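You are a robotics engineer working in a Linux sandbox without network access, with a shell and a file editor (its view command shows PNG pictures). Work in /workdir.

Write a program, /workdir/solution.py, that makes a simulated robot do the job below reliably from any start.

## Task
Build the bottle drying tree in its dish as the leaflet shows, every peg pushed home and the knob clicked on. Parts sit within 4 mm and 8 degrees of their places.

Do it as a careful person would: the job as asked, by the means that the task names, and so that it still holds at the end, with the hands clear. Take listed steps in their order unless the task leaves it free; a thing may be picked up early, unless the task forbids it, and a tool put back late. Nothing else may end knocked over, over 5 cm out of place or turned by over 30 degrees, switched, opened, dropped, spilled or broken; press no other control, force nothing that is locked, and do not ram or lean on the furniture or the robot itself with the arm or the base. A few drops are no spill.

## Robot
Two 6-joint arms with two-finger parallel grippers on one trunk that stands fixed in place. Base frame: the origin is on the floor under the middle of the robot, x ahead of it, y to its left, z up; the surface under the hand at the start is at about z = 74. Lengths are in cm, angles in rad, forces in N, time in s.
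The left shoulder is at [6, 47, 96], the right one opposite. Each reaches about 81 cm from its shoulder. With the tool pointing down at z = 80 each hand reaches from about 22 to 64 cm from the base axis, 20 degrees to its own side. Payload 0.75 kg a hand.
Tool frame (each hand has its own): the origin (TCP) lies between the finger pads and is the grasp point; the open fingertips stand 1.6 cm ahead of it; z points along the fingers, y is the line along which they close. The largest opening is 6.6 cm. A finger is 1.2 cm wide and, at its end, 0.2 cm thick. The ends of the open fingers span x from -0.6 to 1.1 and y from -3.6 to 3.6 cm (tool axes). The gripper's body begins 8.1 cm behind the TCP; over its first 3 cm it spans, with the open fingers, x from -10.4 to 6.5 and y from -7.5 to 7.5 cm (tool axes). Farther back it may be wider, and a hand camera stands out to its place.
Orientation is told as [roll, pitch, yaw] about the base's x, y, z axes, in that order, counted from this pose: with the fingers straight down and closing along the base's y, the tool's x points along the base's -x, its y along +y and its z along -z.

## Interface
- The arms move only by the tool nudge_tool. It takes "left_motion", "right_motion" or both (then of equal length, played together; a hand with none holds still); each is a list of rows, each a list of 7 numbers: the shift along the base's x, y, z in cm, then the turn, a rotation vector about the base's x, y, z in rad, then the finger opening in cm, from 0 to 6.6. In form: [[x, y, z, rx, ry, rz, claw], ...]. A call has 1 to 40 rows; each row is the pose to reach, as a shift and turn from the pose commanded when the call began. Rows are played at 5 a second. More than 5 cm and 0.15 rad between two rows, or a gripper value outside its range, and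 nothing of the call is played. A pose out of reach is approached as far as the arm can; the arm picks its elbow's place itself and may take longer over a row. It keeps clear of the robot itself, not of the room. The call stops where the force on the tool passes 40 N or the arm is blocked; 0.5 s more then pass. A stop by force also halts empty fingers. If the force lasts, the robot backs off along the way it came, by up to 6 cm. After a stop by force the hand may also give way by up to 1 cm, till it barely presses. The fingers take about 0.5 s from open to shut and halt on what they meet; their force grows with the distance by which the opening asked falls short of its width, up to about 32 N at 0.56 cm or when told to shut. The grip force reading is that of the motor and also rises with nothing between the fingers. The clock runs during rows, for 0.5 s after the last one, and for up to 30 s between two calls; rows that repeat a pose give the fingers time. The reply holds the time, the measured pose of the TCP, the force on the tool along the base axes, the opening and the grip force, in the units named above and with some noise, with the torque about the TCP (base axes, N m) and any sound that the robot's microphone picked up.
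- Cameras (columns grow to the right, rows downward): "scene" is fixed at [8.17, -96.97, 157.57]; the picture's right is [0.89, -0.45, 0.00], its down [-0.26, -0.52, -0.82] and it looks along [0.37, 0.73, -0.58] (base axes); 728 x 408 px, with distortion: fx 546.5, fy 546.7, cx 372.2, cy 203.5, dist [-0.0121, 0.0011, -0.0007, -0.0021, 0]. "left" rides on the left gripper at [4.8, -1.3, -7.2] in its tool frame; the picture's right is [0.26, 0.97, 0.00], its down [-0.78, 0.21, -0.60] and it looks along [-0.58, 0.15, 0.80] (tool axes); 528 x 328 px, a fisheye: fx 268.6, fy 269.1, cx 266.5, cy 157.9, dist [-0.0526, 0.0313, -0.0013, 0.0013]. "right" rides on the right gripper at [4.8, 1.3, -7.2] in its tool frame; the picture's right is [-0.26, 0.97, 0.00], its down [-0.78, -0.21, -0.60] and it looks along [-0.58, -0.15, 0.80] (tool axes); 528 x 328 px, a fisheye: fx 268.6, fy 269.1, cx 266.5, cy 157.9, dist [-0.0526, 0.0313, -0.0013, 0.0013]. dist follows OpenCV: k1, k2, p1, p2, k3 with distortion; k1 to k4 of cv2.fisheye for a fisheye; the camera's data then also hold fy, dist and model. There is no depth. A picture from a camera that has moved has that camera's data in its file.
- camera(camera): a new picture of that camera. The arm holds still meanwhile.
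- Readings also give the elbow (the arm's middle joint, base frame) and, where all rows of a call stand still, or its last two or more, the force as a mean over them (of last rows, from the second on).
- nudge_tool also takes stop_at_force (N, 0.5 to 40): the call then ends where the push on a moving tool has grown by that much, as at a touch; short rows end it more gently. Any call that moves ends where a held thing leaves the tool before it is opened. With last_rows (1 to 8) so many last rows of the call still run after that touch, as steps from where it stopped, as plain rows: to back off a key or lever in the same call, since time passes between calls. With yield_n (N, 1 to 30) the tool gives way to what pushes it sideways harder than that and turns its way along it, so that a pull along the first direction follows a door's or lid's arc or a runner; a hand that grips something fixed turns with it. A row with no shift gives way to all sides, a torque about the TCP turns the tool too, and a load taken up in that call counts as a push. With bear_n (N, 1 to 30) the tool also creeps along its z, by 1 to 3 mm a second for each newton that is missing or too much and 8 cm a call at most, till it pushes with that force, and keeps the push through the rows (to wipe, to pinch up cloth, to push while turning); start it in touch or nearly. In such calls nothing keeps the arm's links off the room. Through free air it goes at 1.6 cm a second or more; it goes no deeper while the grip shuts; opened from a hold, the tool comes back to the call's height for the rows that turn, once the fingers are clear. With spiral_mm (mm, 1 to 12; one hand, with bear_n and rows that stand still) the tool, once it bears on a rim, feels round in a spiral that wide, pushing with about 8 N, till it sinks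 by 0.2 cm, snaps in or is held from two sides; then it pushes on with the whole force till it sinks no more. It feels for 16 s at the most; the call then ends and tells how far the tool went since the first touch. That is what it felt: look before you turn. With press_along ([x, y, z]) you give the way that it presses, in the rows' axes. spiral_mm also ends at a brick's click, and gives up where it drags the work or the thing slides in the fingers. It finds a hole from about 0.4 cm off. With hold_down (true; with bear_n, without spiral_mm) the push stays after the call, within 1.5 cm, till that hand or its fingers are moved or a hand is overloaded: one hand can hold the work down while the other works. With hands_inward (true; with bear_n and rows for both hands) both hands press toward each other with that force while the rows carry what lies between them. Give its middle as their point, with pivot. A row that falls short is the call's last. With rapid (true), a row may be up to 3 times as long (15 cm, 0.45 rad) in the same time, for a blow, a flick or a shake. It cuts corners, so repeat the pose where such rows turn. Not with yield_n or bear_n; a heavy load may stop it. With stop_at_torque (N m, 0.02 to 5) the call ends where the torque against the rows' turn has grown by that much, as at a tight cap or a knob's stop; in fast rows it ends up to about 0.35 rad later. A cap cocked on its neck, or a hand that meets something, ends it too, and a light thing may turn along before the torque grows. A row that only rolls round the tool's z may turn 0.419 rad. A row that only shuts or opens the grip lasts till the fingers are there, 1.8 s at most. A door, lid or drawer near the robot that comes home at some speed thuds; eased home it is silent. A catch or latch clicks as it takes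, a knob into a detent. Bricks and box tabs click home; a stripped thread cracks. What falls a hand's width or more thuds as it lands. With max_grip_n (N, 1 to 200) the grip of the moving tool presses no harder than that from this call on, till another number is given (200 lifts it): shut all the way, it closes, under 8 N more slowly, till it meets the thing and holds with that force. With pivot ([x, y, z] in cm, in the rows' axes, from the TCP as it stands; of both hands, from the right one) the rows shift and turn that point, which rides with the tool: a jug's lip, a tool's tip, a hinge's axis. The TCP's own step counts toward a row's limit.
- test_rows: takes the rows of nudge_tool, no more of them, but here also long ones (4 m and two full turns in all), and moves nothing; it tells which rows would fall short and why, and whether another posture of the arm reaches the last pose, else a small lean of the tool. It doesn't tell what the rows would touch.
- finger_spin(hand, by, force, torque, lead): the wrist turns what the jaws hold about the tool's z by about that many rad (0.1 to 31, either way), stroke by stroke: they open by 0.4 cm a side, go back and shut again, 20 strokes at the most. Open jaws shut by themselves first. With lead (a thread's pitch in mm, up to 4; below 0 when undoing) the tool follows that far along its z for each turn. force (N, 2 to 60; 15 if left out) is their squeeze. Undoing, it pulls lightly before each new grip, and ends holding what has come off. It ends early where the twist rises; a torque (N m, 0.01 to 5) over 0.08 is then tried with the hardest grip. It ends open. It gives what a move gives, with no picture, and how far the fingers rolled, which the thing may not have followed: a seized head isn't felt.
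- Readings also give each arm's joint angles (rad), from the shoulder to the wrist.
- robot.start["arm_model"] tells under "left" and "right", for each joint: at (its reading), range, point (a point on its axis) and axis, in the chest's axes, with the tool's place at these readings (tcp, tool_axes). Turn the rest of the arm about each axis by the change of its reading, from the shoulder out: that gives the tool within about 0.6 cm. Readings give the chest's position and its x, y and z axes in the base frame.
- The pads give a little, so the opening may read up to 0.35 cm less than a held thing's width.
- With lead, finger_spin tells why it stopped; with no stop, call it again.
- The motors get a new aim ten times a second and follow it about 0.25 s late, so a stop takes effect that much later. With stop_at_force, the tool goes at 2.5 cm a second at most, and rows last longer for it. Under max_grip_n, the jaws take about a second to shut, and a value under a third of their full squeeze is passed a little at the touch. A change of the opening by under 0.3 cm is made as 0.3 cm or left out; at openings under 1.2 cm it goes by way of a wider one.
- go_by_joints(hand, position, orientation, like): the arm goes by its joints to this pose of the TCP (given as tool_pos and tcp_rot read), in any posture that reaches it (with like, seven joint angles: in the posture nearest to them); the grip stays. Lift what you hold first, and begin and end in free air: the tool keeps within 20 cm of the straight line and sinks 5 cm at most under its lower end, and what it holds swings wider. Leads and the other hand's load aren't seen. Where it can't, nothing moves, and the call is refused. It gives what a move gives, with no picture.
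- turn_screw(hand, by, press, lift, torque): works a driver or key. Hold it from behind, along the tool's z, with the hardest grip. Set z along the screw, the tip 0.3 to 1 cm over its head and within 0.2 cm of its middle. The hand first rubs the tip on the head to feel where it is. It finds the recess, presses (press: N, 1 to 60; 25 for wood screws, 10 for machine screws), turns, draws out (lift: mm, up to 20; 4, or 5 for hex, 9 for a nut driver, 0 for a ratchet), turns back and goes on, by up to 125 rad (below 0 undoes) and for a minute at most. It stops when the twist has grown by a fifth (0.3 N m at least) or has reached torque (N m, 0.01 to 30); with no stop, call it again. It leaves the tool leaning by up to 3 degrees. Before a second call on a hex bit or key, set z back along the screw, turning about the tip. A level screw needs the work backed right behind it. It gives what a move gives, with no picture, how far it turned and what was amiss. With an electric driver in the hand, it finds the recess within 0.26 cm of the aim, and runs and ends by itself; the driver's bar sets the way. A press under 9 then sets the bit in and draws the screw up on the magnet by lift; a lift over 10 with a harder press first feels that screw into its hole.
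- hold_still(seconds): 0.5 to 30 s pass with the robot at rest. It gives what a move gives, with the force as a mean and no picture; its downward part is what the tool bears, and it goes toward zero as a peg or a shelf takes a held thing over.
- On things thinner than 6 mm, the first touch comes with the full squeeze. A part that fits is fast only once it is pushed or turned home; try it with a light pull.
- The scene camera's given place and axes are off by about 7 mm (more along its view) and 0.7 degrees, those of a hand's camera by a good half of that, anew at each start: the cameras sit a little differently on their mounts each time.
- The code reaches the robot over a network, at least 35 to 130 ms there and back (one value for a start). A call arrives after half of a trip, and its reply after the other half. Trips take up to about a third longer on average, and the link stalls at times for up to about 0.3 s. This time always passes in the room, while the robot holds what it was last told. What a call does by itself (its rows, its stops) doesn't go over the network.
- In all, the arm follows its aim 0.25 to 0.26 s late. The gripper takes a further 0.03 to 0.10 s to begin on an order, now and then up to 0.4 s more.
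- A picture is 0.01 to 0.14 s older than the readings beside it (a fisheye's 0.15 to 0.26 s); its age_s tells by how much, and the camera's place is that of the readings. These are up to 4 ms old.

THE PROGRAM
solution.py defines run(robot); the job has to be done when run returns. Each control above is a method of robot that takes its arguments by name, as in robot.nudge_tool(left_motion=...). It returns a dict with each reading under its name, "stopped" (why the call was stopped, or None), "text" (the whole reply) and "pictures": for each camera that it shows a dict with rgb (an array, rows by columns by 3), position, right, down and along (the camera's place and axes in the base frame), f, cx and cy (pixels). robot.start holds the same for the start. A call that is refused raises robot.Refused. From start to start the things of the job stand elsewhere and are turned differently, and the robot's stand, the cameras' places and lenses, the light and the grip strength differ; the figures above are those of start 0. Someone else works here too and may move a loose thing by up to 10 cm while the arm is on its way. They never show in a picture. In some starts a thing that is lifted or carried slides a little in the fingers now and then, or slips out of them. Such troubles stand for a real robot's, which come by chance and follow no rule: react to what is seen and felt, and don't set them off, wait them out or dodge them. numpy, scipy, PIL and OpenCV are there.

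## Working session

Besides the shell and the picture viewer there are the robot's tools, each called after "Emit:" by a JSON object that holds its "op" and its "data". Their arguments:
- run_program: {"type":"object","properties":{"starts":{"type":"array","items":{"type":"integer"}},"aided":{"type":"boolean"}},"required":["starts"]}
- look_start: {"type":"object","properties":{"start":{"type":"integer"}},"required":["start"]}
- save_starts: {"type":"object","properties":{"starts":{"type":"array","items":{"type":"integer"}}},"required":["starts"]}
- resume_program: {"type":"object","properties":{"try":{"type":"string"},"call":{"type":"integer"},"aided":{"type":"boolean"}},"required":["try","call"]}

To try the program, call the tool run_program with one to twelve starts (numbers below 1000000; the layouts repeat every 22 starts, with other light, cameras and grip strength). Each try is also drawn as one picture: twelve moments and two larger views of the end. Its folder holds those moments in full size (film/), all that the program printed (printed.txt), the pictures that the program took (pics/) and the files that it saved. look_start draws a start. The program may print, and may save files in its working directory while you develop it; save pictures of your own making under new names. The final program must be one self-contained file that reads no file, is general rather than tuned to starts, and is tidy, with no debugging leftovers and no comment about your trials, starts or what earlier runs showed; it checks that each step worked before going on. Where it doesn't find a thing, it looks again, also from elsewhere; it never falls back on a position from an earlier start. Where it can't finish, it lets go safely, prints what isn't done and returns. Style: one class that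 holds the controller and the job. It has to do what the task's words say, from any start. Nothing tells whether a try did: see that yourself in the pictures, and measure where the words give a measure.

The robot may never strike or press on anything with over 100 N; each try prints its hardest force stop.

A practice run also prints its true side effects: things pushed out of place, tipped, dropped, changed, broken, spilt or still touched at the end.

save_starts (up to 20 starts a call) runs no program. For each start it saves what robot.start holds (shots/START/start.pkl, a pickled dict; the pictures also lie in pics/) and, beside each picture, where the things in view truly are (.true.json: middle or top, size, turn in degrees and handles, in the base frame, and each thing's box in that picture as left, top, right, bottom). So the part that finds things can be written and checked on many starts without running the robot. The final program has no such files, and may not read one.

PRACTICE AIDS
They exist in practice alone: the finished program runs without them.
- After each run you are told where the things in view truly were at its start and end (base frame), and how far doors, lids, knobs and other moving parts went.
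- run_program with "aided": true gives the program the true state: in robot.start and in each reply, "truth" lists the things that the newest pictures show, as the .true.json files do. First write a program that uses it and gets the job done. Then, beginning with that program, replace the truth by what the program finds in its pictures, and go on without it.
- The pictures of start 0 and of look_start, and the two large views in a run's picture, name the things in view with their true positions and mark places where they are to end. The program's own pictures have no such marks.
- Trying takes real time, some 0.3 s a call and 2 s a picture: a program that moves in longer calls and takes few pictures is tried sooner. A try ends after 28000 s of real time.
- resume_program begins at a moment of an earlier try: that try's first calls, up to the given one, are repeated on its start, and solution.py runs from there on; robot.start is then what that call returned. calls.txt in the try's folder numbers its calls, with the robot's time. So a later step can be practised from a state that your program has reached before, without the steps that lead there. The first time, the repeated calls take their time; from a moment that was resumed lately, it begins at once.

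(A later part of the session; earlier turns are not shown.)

Emit:
{"op": "run_program", "data": {"starts": [20,21,22,23,24,25,26,27,28,29,30,31], "aided": false}}

```text
start 20: the program ran to its end; ended at 1170 s after 640 calls; force stops 0; side effects: none; picture: runs/035_start20/film.png
truly, at the start (base frame, cm): bottle tree dish middle [53.3, 3.8, 77.1], turned -161.0 degrees; bottle tree hub middle [60.1, 23.6, 78.5], turned 45.0 degrees; bottle peg middle [46.0, 32.5, 79.1], turned -90.0 degrees; bottle peg middle [54.5, 32.5, 79.1], turned -90.0 degrees; bottle peg middle [63.0, 32.5, 79.1], turned -90.0 degrees; bottle peg middle [46.0, 38.5, 79.1], turned -90.0 degrees; bottle tree hub middle [61.5, -13.5, 78.5], turned -90.0 degrees; bottle peg middle [54.5, 38.5, 79.1], turned -90.0 degrees; bottle peg middle [63.0, 38.5, 79.1], turned -90.0 degrees; bottle peg middle [46.0, -24.5, 79.1], turned -90.0 degrees; bottle peg middle [54.5, -24.5, 79.1], turned -90.0 degrees; bottle tree hub middle [43.9, 21.9, 78.5], turned -84.0 degrees; bottle peg middle [63.0, -24.5, 79.1], turned -90.0 degrees; bottle peg middle [46.0, -30.5, 79.1], turned -90.0 degrees; bottle peg middle [54.5, -30.5, 79.1], turned -90.0 degrees; bottle peg middle [63.0, -30.5, 79.1], turned -90.0 degrees
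truly, at the end (base frame, cm): bottle tree dish middle [50.6, 6.3, 77.1], turned -156.0 degrees; bottle tree hub middle [50.6, 6.3, 86.5], turned -24.0 degrees; bottle peg middle [52.5, 10.6, 88.0], turned 156.0 degrees; bottle peg middle [46.4, 8.2, 88.0], turned 53.0 degrees; bottle peg middle [54.9, 8.0, 93.4], turned -128.0 degrees; bottle peg middle [54.9, 8.1, 82.6], turned 76.0 degrees; bottle tree hub middle [50.6, 6.3, 81.1], turned -67.0 degrees; bottle peg middle [48.8, 10.6, 82.6], turned 166.0 degrees; bottle peg middle [49.0, 10.6, 93.4], turned -146.0 degrees; bottle peg middle [46.3, 4.5, 82.6], turned -103.0 degrees; bottle peg middle [54.9, 4.4, 88.0], turned 178.0 degrees; bottle tree hub middle [50.6, 6.3, 91.9], turned -69.0 degrees; bottle peg middle [46.3, 4.6, 93.4], turned -26.0 degrees; bottle peg middle [48.7, 2.0, 88.0], turned -24.0 degrees; teal stopper cup middle [50.6, 6.3, 96.2], turned -24.0 degrees; carrying knob middle [50.6, 6.3, 99.0], turned 9.0 degrees
The drying tree is built.

start 21: the program ran to its end; ended at 1092 s after 614 calls; force stops 0; side effects: none; picture: runs/035_start21/film.png
truly, at the start (base frame, cm): bottle tree dish middle [45.0, 5.0, 77.1], turned 100.0 degrees; bottle tree hub middle [39.5, 27.5, 78.5], turned 19.0 degrees; bottle peg middle [31.5, 35.0, 79.1], turned -90.0 degrees; bottle peg middle [40.0, 35.0, 79.1], turned -90.0 degrees; bottle peg middle [48.5, 35.0, 79.1], turned -90.0 degrees; bottle peg middle [31.6, 41.0, 79.1], turned -90.0 degrees; bottle tree hub middle [45.8, -13.6, 78.5], turned 93.0 degrees; bottle peg middle [40.1, 41.0, 79.1], turned -90.0 degrees; bottle peg middle [48.6, 41.0, 79.1], turned -90.0 degrees; bottle peg middle [31.4, -22.0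, 79.1], turned -90.0 degrees; bottle peg middle [39.9, -22.0, 79.1], turned -90.0 degrees; bottle tree hub middle [25.7, 19.0, 78.5], turned -170.0 degrees; bottle peg middle [48.4, -22.0, 79.1], turned -90.0 degrees; bottle peg middle [31.4, -28.0, 79.1], turned -90.0 degrees; bottle peg middle [39.9, -28.0, 79.1], turned -90.0 degrees; bottle peg middle [48.4, -28.0, 79.1], turned -90.0 degrees
truly, at the end (base frame, cm): bottle tree dish middle [44.5, 5.5, 77.1], turned 97.0 degrees; bottle tree hub middle [44.5, 5.5, 86.5], turned -126.0 degrees; bottle peg middle [39.9, 4.7, 93.4], turned -82.0 degrees; bottle peg middle [43.9, 10.1, 82.6], turned 119.0 degrees; bottle peg middle [47.2, 9.2, 88.0], turned 76.0 degrees; bottle peg middle [43.7, 10.0, 93.4], turned -31.0 degrees; bottle tree hub middle [44.5, 5.5, 81.1], turned -172.0 degrees; bottle peg middle [49.1, 6.1, 82.6], turned 98.0 degrees; bottle peg middle [40.7, 8.2, 88.0], turned -128.0 degrees; bottle peg middle [45.2, 0.9, 93.4], turned -27.0 degrees; bottle peg middle [41.8, 1.7, 88.0], turned -73.0 degrees; bottle tree hub middle [44.5, 5.5, 91.9], turned 99.0 degrees; bottle peg middle [49.1, 6.2, 93.4], turned 100.0 degrees; bottle peg middle [48.3, 2.7, 88.0], turned 54.0 degrees; bottle peg middle [39.9, 4.8, 82.6], turned -78.0 degrees; teal stopper cup middle [44.5, 5.4, 96.2], turned 144.0 degrees
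The drying tree is built.

start 22: the program ran to its end; ended at 1105 s after 591 calls; force stops 0; side effects: none; picture: runs/035_start22/film.png
truly, at the start (base frame, cm): bottle tree dish middle [49.5, -4.2, 77.1], turned -78.0 degrees; bottle tree hub middle [56.3, 17.0, 78.5], turned 88.0 degrees; bottle peg middle [41.3, 24.0, 79.1], turned -90.0 degrees; bottle peg middle [49.8, 24.0, 79.1], turned -90.0 degrees; bottle peg middle [58.3, 23.9, 79.1], turned -90.0 degrees; bottle peg middle [41.3, 30.0, 79.1], turned -90.0 degrees; bottle tree hub middle [56.5, -22.1, 78.5], turned -90.0 degrees; bottle peg middle [49.8, 30.0, 79.1], turned -90.0 degrees; bottle peg middle [58.3, 29.9, 79.1], turned -90.0 degrees; bottle peg middle [41.0, -33.0, 79.1], turned -90.0 degrees; bottle peg middle [49.5, -33.0, 79.1], turned -90.0 degrees; bottle tree hub middle [43.6, 14.1, 78.5], turned -105.0 degrees; bottle peg middle [58.0, -33.1, 79.1], turned -90.0 degrees; bottle peg middle [40.9, -39.0, 79.1], turned -90.0 degrees; bottle peg middle [49.4, -39.0, 79.1], turned -90.0 degrees; bottle peg middle [57.9, -39.1, 79.1], turned -90.0 degrees
truly, at the end (base frame, cm): bottle tree dish middle [49.4, -4.8, 77.1], turned -81.0 degrees; bottle tree hub middle [49.4, -4.9, 81.1], turned 9.0 degrees; bottle peg middle [52.0, -1.1, 88.0], turned 80.0 degrees; bottle peg middle [48.6, -0.3, 82.6], turned 119.0 degrees; bottle peg middle [44.8, -5.8, 93.4], turned -67.0 degrees; bottle peg middle [45.5, -2.3, 88.0], turned -125.0 degrees; bottle tree hub middle [49.3, -4.9, 91.9], turned 11.0 degrees; bottle peg middle [53.9, -4.1, 82.6], turned 98.0 degrees; bottle peg middle [48.5, -0.4, 93.4], turned -110.0 degrees; bottle peg middle [50.2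, -9.5, 93.4], turned 9.0 degrees; bottle peg middle [44.8, -5.6, 82.6], turned -81.0 degrees; bottle tree hub middle [49.3, -4.9, 86.5], turned 56.0 degrees; bottle peg middle [53.9, -4.1, 93.4], turned -66.0 degrees; bottle peg middle [46.7, -8.7, 88.0], turned -101.0 degrees; bottle peg middle [53.2, -7.5, 88.0], turned -35.0 degrees; teal stopper cup middle [49.3, -5.0, 96.2], turned 56.0 degrees
The drying tree is built.

start 23: the program ran to its end; ended at 1141 s after 633 calls; force stops 0; side effects: none; picture: runs/035_start23/film.png
truly, at the start (base frame, cm): bottle tree dish middle [52.2, 9.9, 77.1], turned -91.0 degrees; bottle tree hub middle [55.6, 26.6, 78.5], turned -174.0 degrees; bottle peg middle [41.8, 38.6, 79.1], turned -91.0 degrees; bottle peg middle [50.3, 38.4, 79.1], turned -91.0 degrees; bottle peg middle [58.8, 38.2, 79.1], turned -91.0 degrees; bottle peg middle [41.9, 44.6, 79.1], turned -91.0 degrees; bottle tree hub middle [56.3, -7.7, 78.5], turned -91.0 degrees; bottle peg middle [50.4, 44.4, 79.1], turned -91.0 degrees; bottle peg middle [58.9, 44.2, 79.1], turned -91.0 degrees; bottle peg middle [40.5, -18.4, 79.1], turned -91.0 degrees; bottle peg middle [49.0, -18.6, 79.1], turned -91.0 degrees; bottle tree hub middle [36.4, 15.2, 78.5], turned -70.0 degrees; bottle peg middle [57.5, -18.7, 79.1], turned -91.0 degrees; bottle peg middle [40.4, -24.4, 79.1], turned -91.0 degrees; bottle peg middle [48.9, -24.6, 79.1], turned -91.0 degrees; bottle peg middle [57.4, -24.7, 79.1], turned -91.0 degrees
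truly, at the end (base frame, cm): bottle tree dish middle [49.1, 7.8, 77.1], turned -87.0 degrees; bottle tree hub middle [49.1, 7.8, 81.1], turned -178.0 degrees; bottle peg middle [49.0, 12.5, 82.6], turned 114.0 degrees; bottle peg middle [45.8, 11.1, 88.0], turned -149.0 degrees; bottle peg middle [53.8, 7.8, 93.4], turned 122.0 degrees; bottle peg middle [53.8, 8.0, 82.6], turned 90.0 degrees; bottle tree hub middle [49.1, 7.8, 86.5], turned -135.0 degrees; bottle peg middle [52.4, 11.1, 88.0], turned 98.0 degrees; bottle peg middle [49.2, 12.4, 93.4], turned 34.0 degrees; bottle peg middle [49.3, 3.2, 82.6], turned 22.0 degrees; bottle peg middle [44.5, 7.7, 82.6], turned -155.0 degrees; bottle tree hub middle [49.1, 7.8, 91.9], turned 89.0 degrees; bottle peg middle [44.5, 7.9, 93.4], turned -66.0 degrees; bottle peg middle [52.5, 4.5, 88.0], turned 34.0 degrees; bottle peg middle [45.9, 4.5, 88.0], turned -55.0 degrees; bottle peg middle [49.0, 3.1, 93.4], turned -38.0 degrees
Setback: the knob is not where it was
The drying tree is built.

start 24: the program ran to its end; ended at 1268 s after 699 calls; force stops 0; side effects: none; picture: runs/035_start24/film.png
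truly, at the start (base frame, cm): bottle tree dish middle [57.1, 4.7, 77.1], turned -91.0 degrees; bottle tree hub middle [59.9, 24.5, 78.5], turned 95.0 degrees; bottle peg middle [46.4, 33.3, 79.1], turned -91.0 degrees; bottle peg middle [54.9, 33.3, 79.1], turned -91.0 degrees; bottle peg middle [63.4, 33.2, 79.1], turned -91.0 degrees; bottle peg middle [46.5, 39.3, 79.1], turned -91.0 degrees; bottle tree hub middle [40.1, -14.1, 78.5], turned -17.0 degrees; bottle peg middle [55.0, 39.3, 79.1], turned -91.0 degrees; bottle peg middle [63.5, 39.2, 79.1], turned -91.0 degrees; bottle peg middle [45.9, -23.7, 79.1], turned -91.0 degrees; bottle peg middle [54.4, -23.7, 79.1], turned -91.0 degrees; bottle tree hub middle [41.4, 22.5, 78.5], turned 115.0 degrees; bottle peg middle [62.9, -23.8, 79.1], turned -91.0 degrees; bottle peg middle [45.8, -29.7, 79.1], turned -91.0 degrees; bottle peg middle [54.3, -29.7, 79.1], turned -91.0 degrees; bottle peg middle [62.8, -29.8, 79.1], turned -91.0 degrees
truly, at the end (base frame, cm): bottle tree dish middle [53.4, 5.6, 77.1], turned -90.0 degrees; bottle tree hub middle [53.3, 5.6, 91.9], turned 178.0 degrees; bottle peg middle [58.0, 5.6, 82.6], turned 107.0 degrees; bottle peg middle [50.2, 9.0, 88.0], turned 28.0 degrees; bottle peg middle [58.0, 5.5, 93.4], turned 102.0 degrees; bottle peg middle [56.8, 8.8, 88.0], turned 133.0 degrees; bottle tree hub middle [53.4, 5.6, 81.1], turned 90.0 degrees; bottle peg middle [53.4, 10.2, 82.6], turned 142.0 degrees; bottle peg middle [53.4, 10.3, 93.4], turned -168.0 degrees; bottle peg middle [53.3, 1.0, 82.6], turned 21.0 degrees; bottle peg middle [56.5, 2.2, 88.0], turned 25.0 degrees; bottle tree hub middle [53.4, 5.6, 86.5], turned -47.0 degrees; bottle peg middle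 [48.7, 5.8, 93.4], turned -92.0 degrees; bottle peg middle [48.7, 5.6, 82.6], turned -91.0 degrees; bottle peg middle [50.0, 2.4, 88.0], turned 166.0 degrees; bottle peg middle [53.1, 1.0, 93.4], turned -14.0 degrees
Setback: a part slipped out of the fingers
The drying tree is built.

start 25: the program ran to its end; ended at 1220 s after 682 calls; force stops 1, the hardest at 41 N; side effects: none; picture: runs/035_start25/film.png
truly, at the start (base frame, cm): bottle tree dish middle [51.2, 2.4, 77.1], turned -90.0 degrees; bottle tree hub middle [53.5, 18.1, 78.5], turned 163.0 degrees; bottle peg middle [40.1, 30.8, 79.1], turned -90.0 degrees; bottle peg middle [48.6, 30.8, 79.1], turned -90.0 degrees; bottle peg middle [57.1, 30.9, 79.1], turned -90.0 degrees; bottle peg middle [40.0, 36.8, 79.1], turned -90.0 degrees; bottle tree hub middle [55.9, -15.1, 78.5], turned -90.0 degrees; bottle peg middle [48.5, 36.8, 79.1], turned -90.0 degrees; bottle peg middle [57.0, 36.9, 79.1], turned -90.0 degrees; bottle peg middle [40.4, -26.2, 79.1], turned -90.0 degrees; bottle peg middle [48.9, -26.2, 79.1], turned -90.0 degrees; bottle tree hub middle [34.2, 6.5, 78.5], turned 126.0 degrees; bottle peg middle [57.4, -26.1, 79.1], turned -90.0 degrees; bottle peg middle [40.5, -32.2, 79.1], turned -90.0 degrees; bottle peg middle [49.0, -32.2, 79.1], turned -90.0 degrees; bottle peg middle [57.5, -32.1, 79.1], turned -90.0 degrees
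truly, at the end (base frame, cm): bottle tree dish middle [48.9, 5.4, 77.1], turned -84.0 degrees; bottle tree hub middle [48.9, 5.4, 86.5], turned 139.0 degrees; bottle peg middle [53.6, 5.9, 82.6], turned 29.0 degrees; bottle peg middle [48.5, 10.0, 82.6], turned 120.0 degrees; bottle peg middle [53.5, 5.8, 93.4], turned 133.0 degrees; bottle peg middle [45.4, 8.4, 88.0], turned -131.0 degrees; bottle tree hub middle [48.9, 5.4, 81.1], turned -84.0 degrees; bottle peg middle [52.0, 8.9, 88.0], turned 139.0 degrees; bottle peg middle [48.5, 10.1, 93.4], turned 41.0 degrees; bottle peg middle [44.3, 5.0, 82.6], turned 20.0 degrees; bottle peg middle [49.4, 0.8, 82.6], turned -30.0 degrees; bottle tree hub middle [48.9, 5.4, 91.9], turned -176.0 degrees; bottle peg middle [44.2, 5.2, 93.4], turned 104.0 degrees; bottle peg middle [45.9, 1.9, 88.0], turned 176.0 degrees; bottle peg middle [52.4, 2.4, 88.0], turned 49.0 degrees; bottle peg middle [49.2, 0.8, 93.4], turned 115.0 degrees
Setback: a part slipped out of the fingers
Setback: an arm was stopped on its way
Setback: the hub is not where it was
The drying tree is built.

start 26: the program ran to its end; ended at 1095 s after 593 calls; force stops 0; side effects: none; picture: runs/035_start26/film.png
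truly, at the start (base frame, cm): bottle tree dish middle [37.0, 9.0, 77.1], turned -90.0 degrees; bottle tree hub middle [41.5, 26.5, 78.5], turned -90.0 degrees; bottle peg middle [26.0, 37.5, 79.1], turned -90.0 degrees; bottle peg middle [34.5, 37.5, 79.1], turned -90.0 degrees; bottle peg middle [43.0, 37.5, 79.1], turned -90.0 degrees; bottle peg middle [26.0, 43.5, 79.1], turned -90.0 degrees; bottle tree hub middle [41.5, -8.5, 78.5], turned -90.0 degrees; bottle peg middle [34.5, 43.5, 79.1], turned -90.0 degrees; bottle peg middle [43.0, 43.5, 79.1], turned -90.0 degrees; bottle peg middle [26.0, -19.5, 79.1], turned -90.0 degrees; bottle peg middle [34.5, -19.5, 79.1], turned -90.0 degrees; bottle tree hub middle [23.3, 24.7, 78.5], turned 3.0 degrees; bottle peg middle [43.0, -19.5, 79.1], turned -90.0 degrees; bottle peg middle [26.0, -25.5, 79.1], turned -90.0 degrees; bottle peg middle [34.5, -25.5, 79.1], turned -90.0 degrees; bottle peg middle [43.0, -25.5, 79.1], turned -90.0 degrees
truly, at the end (base frame, cm): bottle tree dish middle [37.5, 9.5, 77.1], turned -90.0 degrees; bottle tree hub middle [37.5, 9.4, 91.9], turned -90.0 degrees; bottle peg middle [37.5, 14.1, 93.4], turned -144.0 degrees; bottle peg middle [37.5, 14.1, 82.6], turned 110.0 degrees; bottle peg middle [34.3, 12.9, 88.0], turned 153.0 degrees; bottle peg middle [42.1, 9.4, 93.4], turned 91.0 degrees; bottle tree hub middle [37.5, 9.5, 81.1], turned 180.0 degrees; bottle peg middle [32.8, 9.5, 82.6], turned -91.0 degrees; bottle peg middle [40.9, 12.6, 88.0], turned 133.0 degrees; bottle peg middle [37.4, 4.8, 82.6], turned -37.0 degrees; bottle tree hub middle [37.5, 9.4, 86.5], turned -47.0 degrees; bottle peg middle [34.1, 6.3, 88.0], turned -45.0 degrees; bottle peg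 middle [32.8, 9.5, 93.4], turned -89.0 degrees; bottle peg middle [37.4, 4.8, 93.4], turned 0.0 degrees; teal stopper cup middle [37.4, 9.4, 96.2], turned 135.0 degrees; carrying knob middle [37.4, 9.4, 99.0], turned -39.0 degrees
The drying tree is built.

start 27: the program ran to its end; ended at 1128 s after 626 calls; force stops 0; side effects: none; picture: runs/035_start27/film.png
truly, at the start (base frame, cm): bottle tree dish middle [47.3, 0.3, 77.1], turned -90.0 degrees; bottle tree hub middle [51.2, 22.3, 78.5], turned -1.0 degrees; bottle peg middle [36.2, 28.8, 79.1], turned -90.0 degrees; bottle peg middle [44.7, 28.8, 79.1], turned -90.0 degrees; bottle peg middle [53.2, 28.8, 79.1], turned -90.0 degrees; bottle peg middle [36.2, 34.8, 79.1], turned -90.0 degrees; bottle tree hub middle [51.8, -17.2, 78.5], turned -90.0 degrees; bottle peg middle [44.7, 34.8, 79.1], turned -90.0 degrees; bottle peg middle [53.2, 34.8, 79.1], turned -90.0 degrees; bottle peg middle [36.3, -28.2, 79.1], turned -90.0 degrees; bottle peg middle [44.8, -28.2, 79.1], turned -90.0 degrees; bottle tree hub middle [31.5, 17.1, 78.5], turned -41.0 degrees; bottle peg middle [53.3, -28.2, 79.1], turned -90.0 degrees; bottle peg middle [36.3, -34.2, 79.1], turned -90.0 degrees; bottle peg middle [44.8, -34.2, 79.1], turned -90.0 degrees; bottle peg middle [53.3, -34.2, 79.1], turned -90.0 degrees
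truly, at the end (base frame, cm): bottle tree dish middle [46.4, 3.0, 77.1], turned -94.0 degrees; bottle tree hub middle [46.4, 3.0, 86.5], turned -136.0 degrees; bottle peg middle [46.4, 7.6, 93.4], turned 116.0 degrees; bottle peg middle [46.6, 7.6, 82.6], turned 116.0 degrees; bottle peg middle [43.2, 6.3, 88.0], turned 112.0 degrees; bottle peg middle [41.7, 3.0, 93.4], turned -80.0 degrees; bottle tree hub middle [46.4, 3.0, 81.1], turned -92.0 degrees; bottle peg middle [51.1, 2.8, 82.6], turned 88.0 degrees; bottle peg middle [49.7, 6.2, 88.0], turned 97.0 degrees; bottle peg middle [46.4, -1.7, 93.4], turned -37.0 degrees; bottle peg middle [43.1, -0.3, 88.0], turned -83.0 degrees; bottle tree hub middle [46.4, 3.0, 91.9], turned -90.0 degrees; bottle peg middle [41.8, 3.1, 82.6], turned -52.0 degrees; bottle peg middle [51.0, 2.9, 93.4], turned 90.0 degrees; bottle peg middle [49.6, -0.3, 88.0], turned -119.0 degrees; bottle peg middle [46.3, -1.7, 82.6], turned -72.0 degrees
The drying tree is built.

start 28: the program ran to its end; ended at 1139 s after 609 calls; force stops 0; side effects: none; picture: runs/035_start28/film.png
truly, at the start (base frame, cm): bottle tree dish middle [42.7, -12.4, 77.1], turned -90.0 degrees; bottle tree hub middle [42.2, 8.7, 78.5], turned -17.0 degrees; bottle peg middle [31.7, 16.1, 79.1], turned -90.0 degrees; bottle peg middle [40.2, 16.1, 79.1], turned -90.0 degrees; bottle peg middle [48.7, 16.1, 79.1], turned -90.0 degrees; bottle peg middle [31.7, 22.1, 79.1], turned -90.0 degrees; bottle tree hub middle [38.6, -32.7, 78.5], turned -82.0 degrees; bottle peg middle [40.2, 22.1, 79.1], turned -90.0 degrees; bottle peg middle [48.7, 22.1, 79.1], turned -90.0 degrees; bottle peg middle [31.6, -40.9, 79.1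], turned -90.0 degrees; bottle peg middle [40.1, -40.9, 79.1], turned -90.0 degrees; bottle tree hub middle [26.1, -3.9, 78.5], turned 36.0 degrees; bottle peg middle [48.6, -40.9, 79.1], turned -90.0 degrees; bottle peg middle [31.6, -46.9, 79.1], turned -90.0 degrees; bottle peg middle [40.1, -46.9, 79.1], turned -90.0 degrees; bottle peg middle [48.6, -46.9, 79.1], turned -90.0 degrees
truly, at the end (base frame, cm): bottle tree dish middle [41.2, -10.2, 77.1], turned -88.0 degrees; bottle tree hub middle [41.1, -10.3, 81.1], turned -89.0 degrees; bottle peg middle [44.5, -7.0, 88.0], turned 69.0 degrees; bottle peg middle [41.0, -5.6, 82.6], turned 114.0 degrees; bottle peg middle [45.8, -10.3, 93.4], turned -2.0 degrees; bottle peg middle [41.1, -5.6, 93.4], turned 179.0 degrees; bottle tree hub middle [41.1, -10.3, 86.5], turned -136.0 degrees; bottle peg middle [36.5, -10.4, 82.6], turned -90.0 degrees; bottle peg middle [37.9, -7.0, 88.0], turned 159.0 degrees; bottle peg middle [36.5, -10.2, 93.4], turned -106.0 degrees; bottle peg middle [37.8, -13.5, 88.0], turned -45.0 degrees; bottle tree hub middle [41.1, -10.3, 91.9], turned 180.0 degrees; bottle peg middle [41.1, -14.9, 93.4], turned -139.0 degrees; bottle peg middle [45.8, -10.1, 82.6], turned 24.0 degrees; bottle peg middle [44.4, -13.6, 88.0], turned 44.0 degrees; teal stopper cup middle [41.1, -10.3, 96.2], turned 45.0 degrees
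The drying tree is built.

start 29: the program ran to its end; ended at 874 s after 477 calls; force stops 0; side effects: none; picture: runs/035_start29/film.png
truly, at the start (base frame, cm): bottle tree dish middle [54.2, 5.4, 77.1], turned 9.0 degrees; bottle tree hub middle [54.5, 25.1, 78.5], turned -171.0 degrees; bottle peg middle [40.2, 31.9, 79.1], turned -90.0 degrees; bottle peg middle [48.7, 32.0, 79.1], turned -90.0 degrees; bottle peg middle [57.2, 32.0, 79.1], turned -90.0 degrees; bottle peg middle [40.2, 37.9, 79.1], turned -90.0 degrees; bottle tree hub middle [46.7, -14.5, 78.5], turned -42.0 degrees; bottle peg middle [48.7, 38.0, 79.1], turned -90.0 degrees; bottle peg middle [57.2, 38.0, 79.1], turned -90.0 degrees; bottle peg middle [40.6, -25.1, 79.1], turned -90.0 degrees; bottle peg middle [49.1, -25.0, 79.1], turned -90.0 degrees; bottle tree hub middle [34.9, 21.2, 78.5], turned -28.0 degrees; bottle peg middle [57.6, -25.0, 79.1], turned -90.0 degrees; bottle peg middle [40.7, -31.1, 79.1], turned -90.0 degrees; bottle peg middle [49.2, -31.0, 79.1], turned -90.0 degrees; bottle peg middle [57.7, -31.0, 79.1], turned -90.0 degrees
truly, at the end (base frame, cm): bottle tree dish middle [49.9, 5.7, 77.1], turned -14.0 degrees; bottle tree hub middle [49.9, 5.7, 86.5], turned 34.0 degrees; bottle peg middle [53.7, 8.3, 88.0], turned 56.0 degrees; bottle peg middle [50.9, 10.2, 82.6], turned 100.0 degrees; bottle peg middle [50.7, 10.3, 93.4], turned -25.0 degrees; bottle peg middle [47.3, 9.6, 88.0], turned -146.0 degrees; bottle tree hub middle [49.9, 5.7, 81.1], turned -13.0 degrees; bottle peg middle [54.4, 4.7, 82.6], turned 95.0 degrees; bottle peg middle [50.9, 31.1, 75.8], turned -26.0 degrees; bottle peg middle [52.5, 1.8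, 88.0], turned -3.0 degrees; bottle peg middle [48.8, 1.2, 82.6], turned -30.0 degrees; bottle tree hub middle [49.9, 5.7, 91.9], turned -10.0 degrees; bottle peg middle [57.6, -25.0, 79.1], turned -90.0 degrees; bottle peg middle [49.1, 1.1, 93.4], turned -9.0 degrees; bottle peg middle [45.4, 6.7, 82.6], turned -103.0 degrees; bottle peg middle [46.0, 3.1, 88.0], turned 156.0 degrees
Setback: a part slipped out of the fingers
Setback: no peg can be brought to its seat
Setback: no peg can be brought to its seat
Setback: no peg can be brought to its seat
Setback: no peg can be brought to its seat
Setback: no peg can be brought to its seat
Setback: no peg can be brought to its seat
Setback: no peg can be brought to its seat
Setback: no peg can be brought to its seat
Setback: no peg can be brought to its seat
Setback: no peg can be brought to its seat
Setback: no peg can be brought to its seat
Setback: no peg can be brought to its seat
Setback: no peg can be brought to its seat
Setback: no peg can be brought to its seat
Setback: no peg can be brought to its seat
Setback: no peg can be brought to its seat
Not in place: 2 x peg, 1 x cup, 1 x knob.

start 30: the program ran to its end; ended at 1152 s after 629 calls; force stops 0; side effects: none; picture: runs/035_start30/film.png
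truly, at the start (base frame, cm): bottle tree dish middle [47.3, -8.7, 77.1], turned -89.0 degrees; bottle tree hub middle [51.4, 8.9, 78.5], turned -89.0 degrees; bottle peg middle [35.7, 19.6, 79.1], turned -89.0 degrees; bottle peg middle [44.2, 19.8, 79.1], turned -89.0 degrees; bottle peg middle [52.7, 19.9, 79.1], turned -89.0 degrees; bottle peg middle [35.6, 25.6, 79.1], turned -89.0 degrees; bottle tree hub middle [30.8, -24.4, 78.5], turned -102.0 degrees; bottle peg middle [44.1, 25.8, 79.1], turned -89.0 degrees; bottle peg middle [52.6, 25.9, 79.1], turned -89.0 degrees; bottle peg middle [36.9, -37.4, 79.1], turned -89.0 degrees; bottle peg middle [45.4, -37.2, 79.1], turned -89.0 degrees; bottle tree hub middle [31.1, 10.1, 78.5], turned 48.0 degrees; bottle peg middle [53.9, -37.0, 79.1], turned -89.0 degrees; bottle peg middle [37.0, -43.4, 79.1], turned -89.0 degrees; bottle peg middle [45.5, -43.2, 79.1], turned -89.0 degrees; bottle peg middle [54.0, -43.0, 79.1], turned -89.0 degrees
truly, at the end (base frame, cm): bottle tree dish middle [46.0, -6.8, 77.1], turned -87.0 degrees; bottle tree hub middle [46.0, -6.8, 81.1], turned -87.0 degrees; bottle peg middle [49.1, -3.3, 88.0], turned 140.0 degrees; bottle peg middle [45.8, -2.1, 82.6], turned 122.0 degrees; bottle peg middle [50.6, -6.5, 93.4], turned -17.0 degrees; bottle peg middle [42.6, -3.6, 88.0], turned -167.0 degrees; bottle tree hub middle [46.0, -6.7, 91.9], turned -177.0 degrees; bottle peg middle [41.4, -7.0, 82.6], turned -86.0 degrees; bottle peg middle [45.7, -2.1, 93.4], turned 70.0 degrees; bottle peg middle [41.3, -7.0, 93.4], turned -70.0 degrees; bottle peg middle [50.7, -6.5, 82.6], turned 57.0 degrees; bottle tree hub middle [46.0, -6.7, 86.5], turned 137.0 degrees;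 bottle peg middle [46.2, -11.4, 82.6], turned -34.0 degrees; bottle peg middle [46.2, -11.3, 93.4], turned -156.0 degrees; bottle peg middle [49.4, -9.9, 88.0], turned 49.0 degrees; bottle peg middle [42.8, -10.2, 88.0], turned -40.0 degrees
Setback: the cup is not where it was
The drying tree is built.

start 31: the program ran to its end; ended at 1233 s after 688 calls; force stops 0; side effects: none; picture: runs/035_start31/film.png
truly, at the start (base frame, cm): bottle tree dish middle [54.6, -10.1, 77.1], turned 180.0 degrees; bottle tree hub middle [56.1, 8.0, 78.5], turned -90.0 degrees; bottle peg middle [40.7, 19.1, 79.1], turned -90.0 degrees; bottle peg middle [49.2, 19.1, 79.1], turned -90.0 degrees; bottle peg middle [57.7, 19.0, 79.1], turned -90.0 degrees; bottle peg middle [40.7, 25.1, 79.1], turned -90.0 degrees; bottle tree hub middle [51.5, -28.6, 78.5], turned 30.0 degrees; bottle peg middle [49.2, 25.1, 79.1], turned -90.0 degrees; bottle peg middle [57.7, 25.0, 79.1], turned -90.0 degrees; bottle peg middle [40.3, -37.9, 79.1], turned -90.0 degrees; bottle peg middle [48.8, -37.9, 79.1], turned -90.0 degrees; bottle tree hub middle [39.1, 11.1, 78.5], turned 64.0 degrees; bottle peg middle [57.3, -38.0, 79.1], turned -90.0 degrees; bottle peg middle [40.2, -43.9, 79.1], turned -90.0 degrees; bottle peg middle [48.7, -43.9, 79.1], turned -90.0 degrees; bottle peg middle [57.2, -44.0, 79.1], turned -90.0 degrees
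truly, at the end (base frame, cm): bottle tree dish middle [51.2, -9.5, 77.1], turned 176.0 degrees; bottle tree hub middle [51.2, -9.5, 91.9], turned 179.0 degrees; bottle peg middle [48.0, -6.1, 88.0], turned -136.0 degrees; bottle peg middle [54.6, -6.3, 88.0], turned 97.0 degrees; bottle peg middle [46.6, -9.5, 93.4], turned -136.0 degrees; bottle peg middle [46.6, -9.2, 82.6], turned -130.0 degrees; bottle tree hub middle [51.2, -9.5, 86.5], turned 43.0 degrees; bottle peg middle [51.5, -4.9, 82.6], turned -20.0 degrees; bottle peg middle [51.3, -4.9, 93.4], turned -145.0 degrees; bottle peg middle [55.9, -9.8, 82.6], turned 50.0 degrees; bottle peg middle [47.8, -12.7, 88.0], turned -46.0 degrees; bottle tree hub middle [51.2, -9.5, 81.1], turned 86.0 degrees; bottle peg middle [55.8, -9.6, 93.4], turned -1.0 degrees; bottle peg middle [50.9, -14.1, 82.6], turned -69.0 degrees; bottle peg middle [51.1, -14.2, 93.4], turned 142.0 degrees; teal stopper cup middle [51.2, -9.5, 96.2], turned 134.0 degrees
The drying tree is built.
```

```bash
cd /workdir; ls runs/035_start29 | head -20; ls runs/035_start29/pics | wc -l; for s in 24 25 29; do echo == $s; grep -nE -i "slip|left the|thud|stopp" runs/035_start$s/calls.txt | cut -c1-260 | head; done; head -5 runs/035_start29/calls.txt | cut -c1-300
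```

```text
calls.txt
film
film.png
pics
printed.txt
solution.py
276
== 24
== 25
== 29
1 1.0 s go_by_joints
2 1.9 s go_by_joints
3 4.9 s nudge_tool
4 7.5 s nudge_tool
5 7.6 s camera
```

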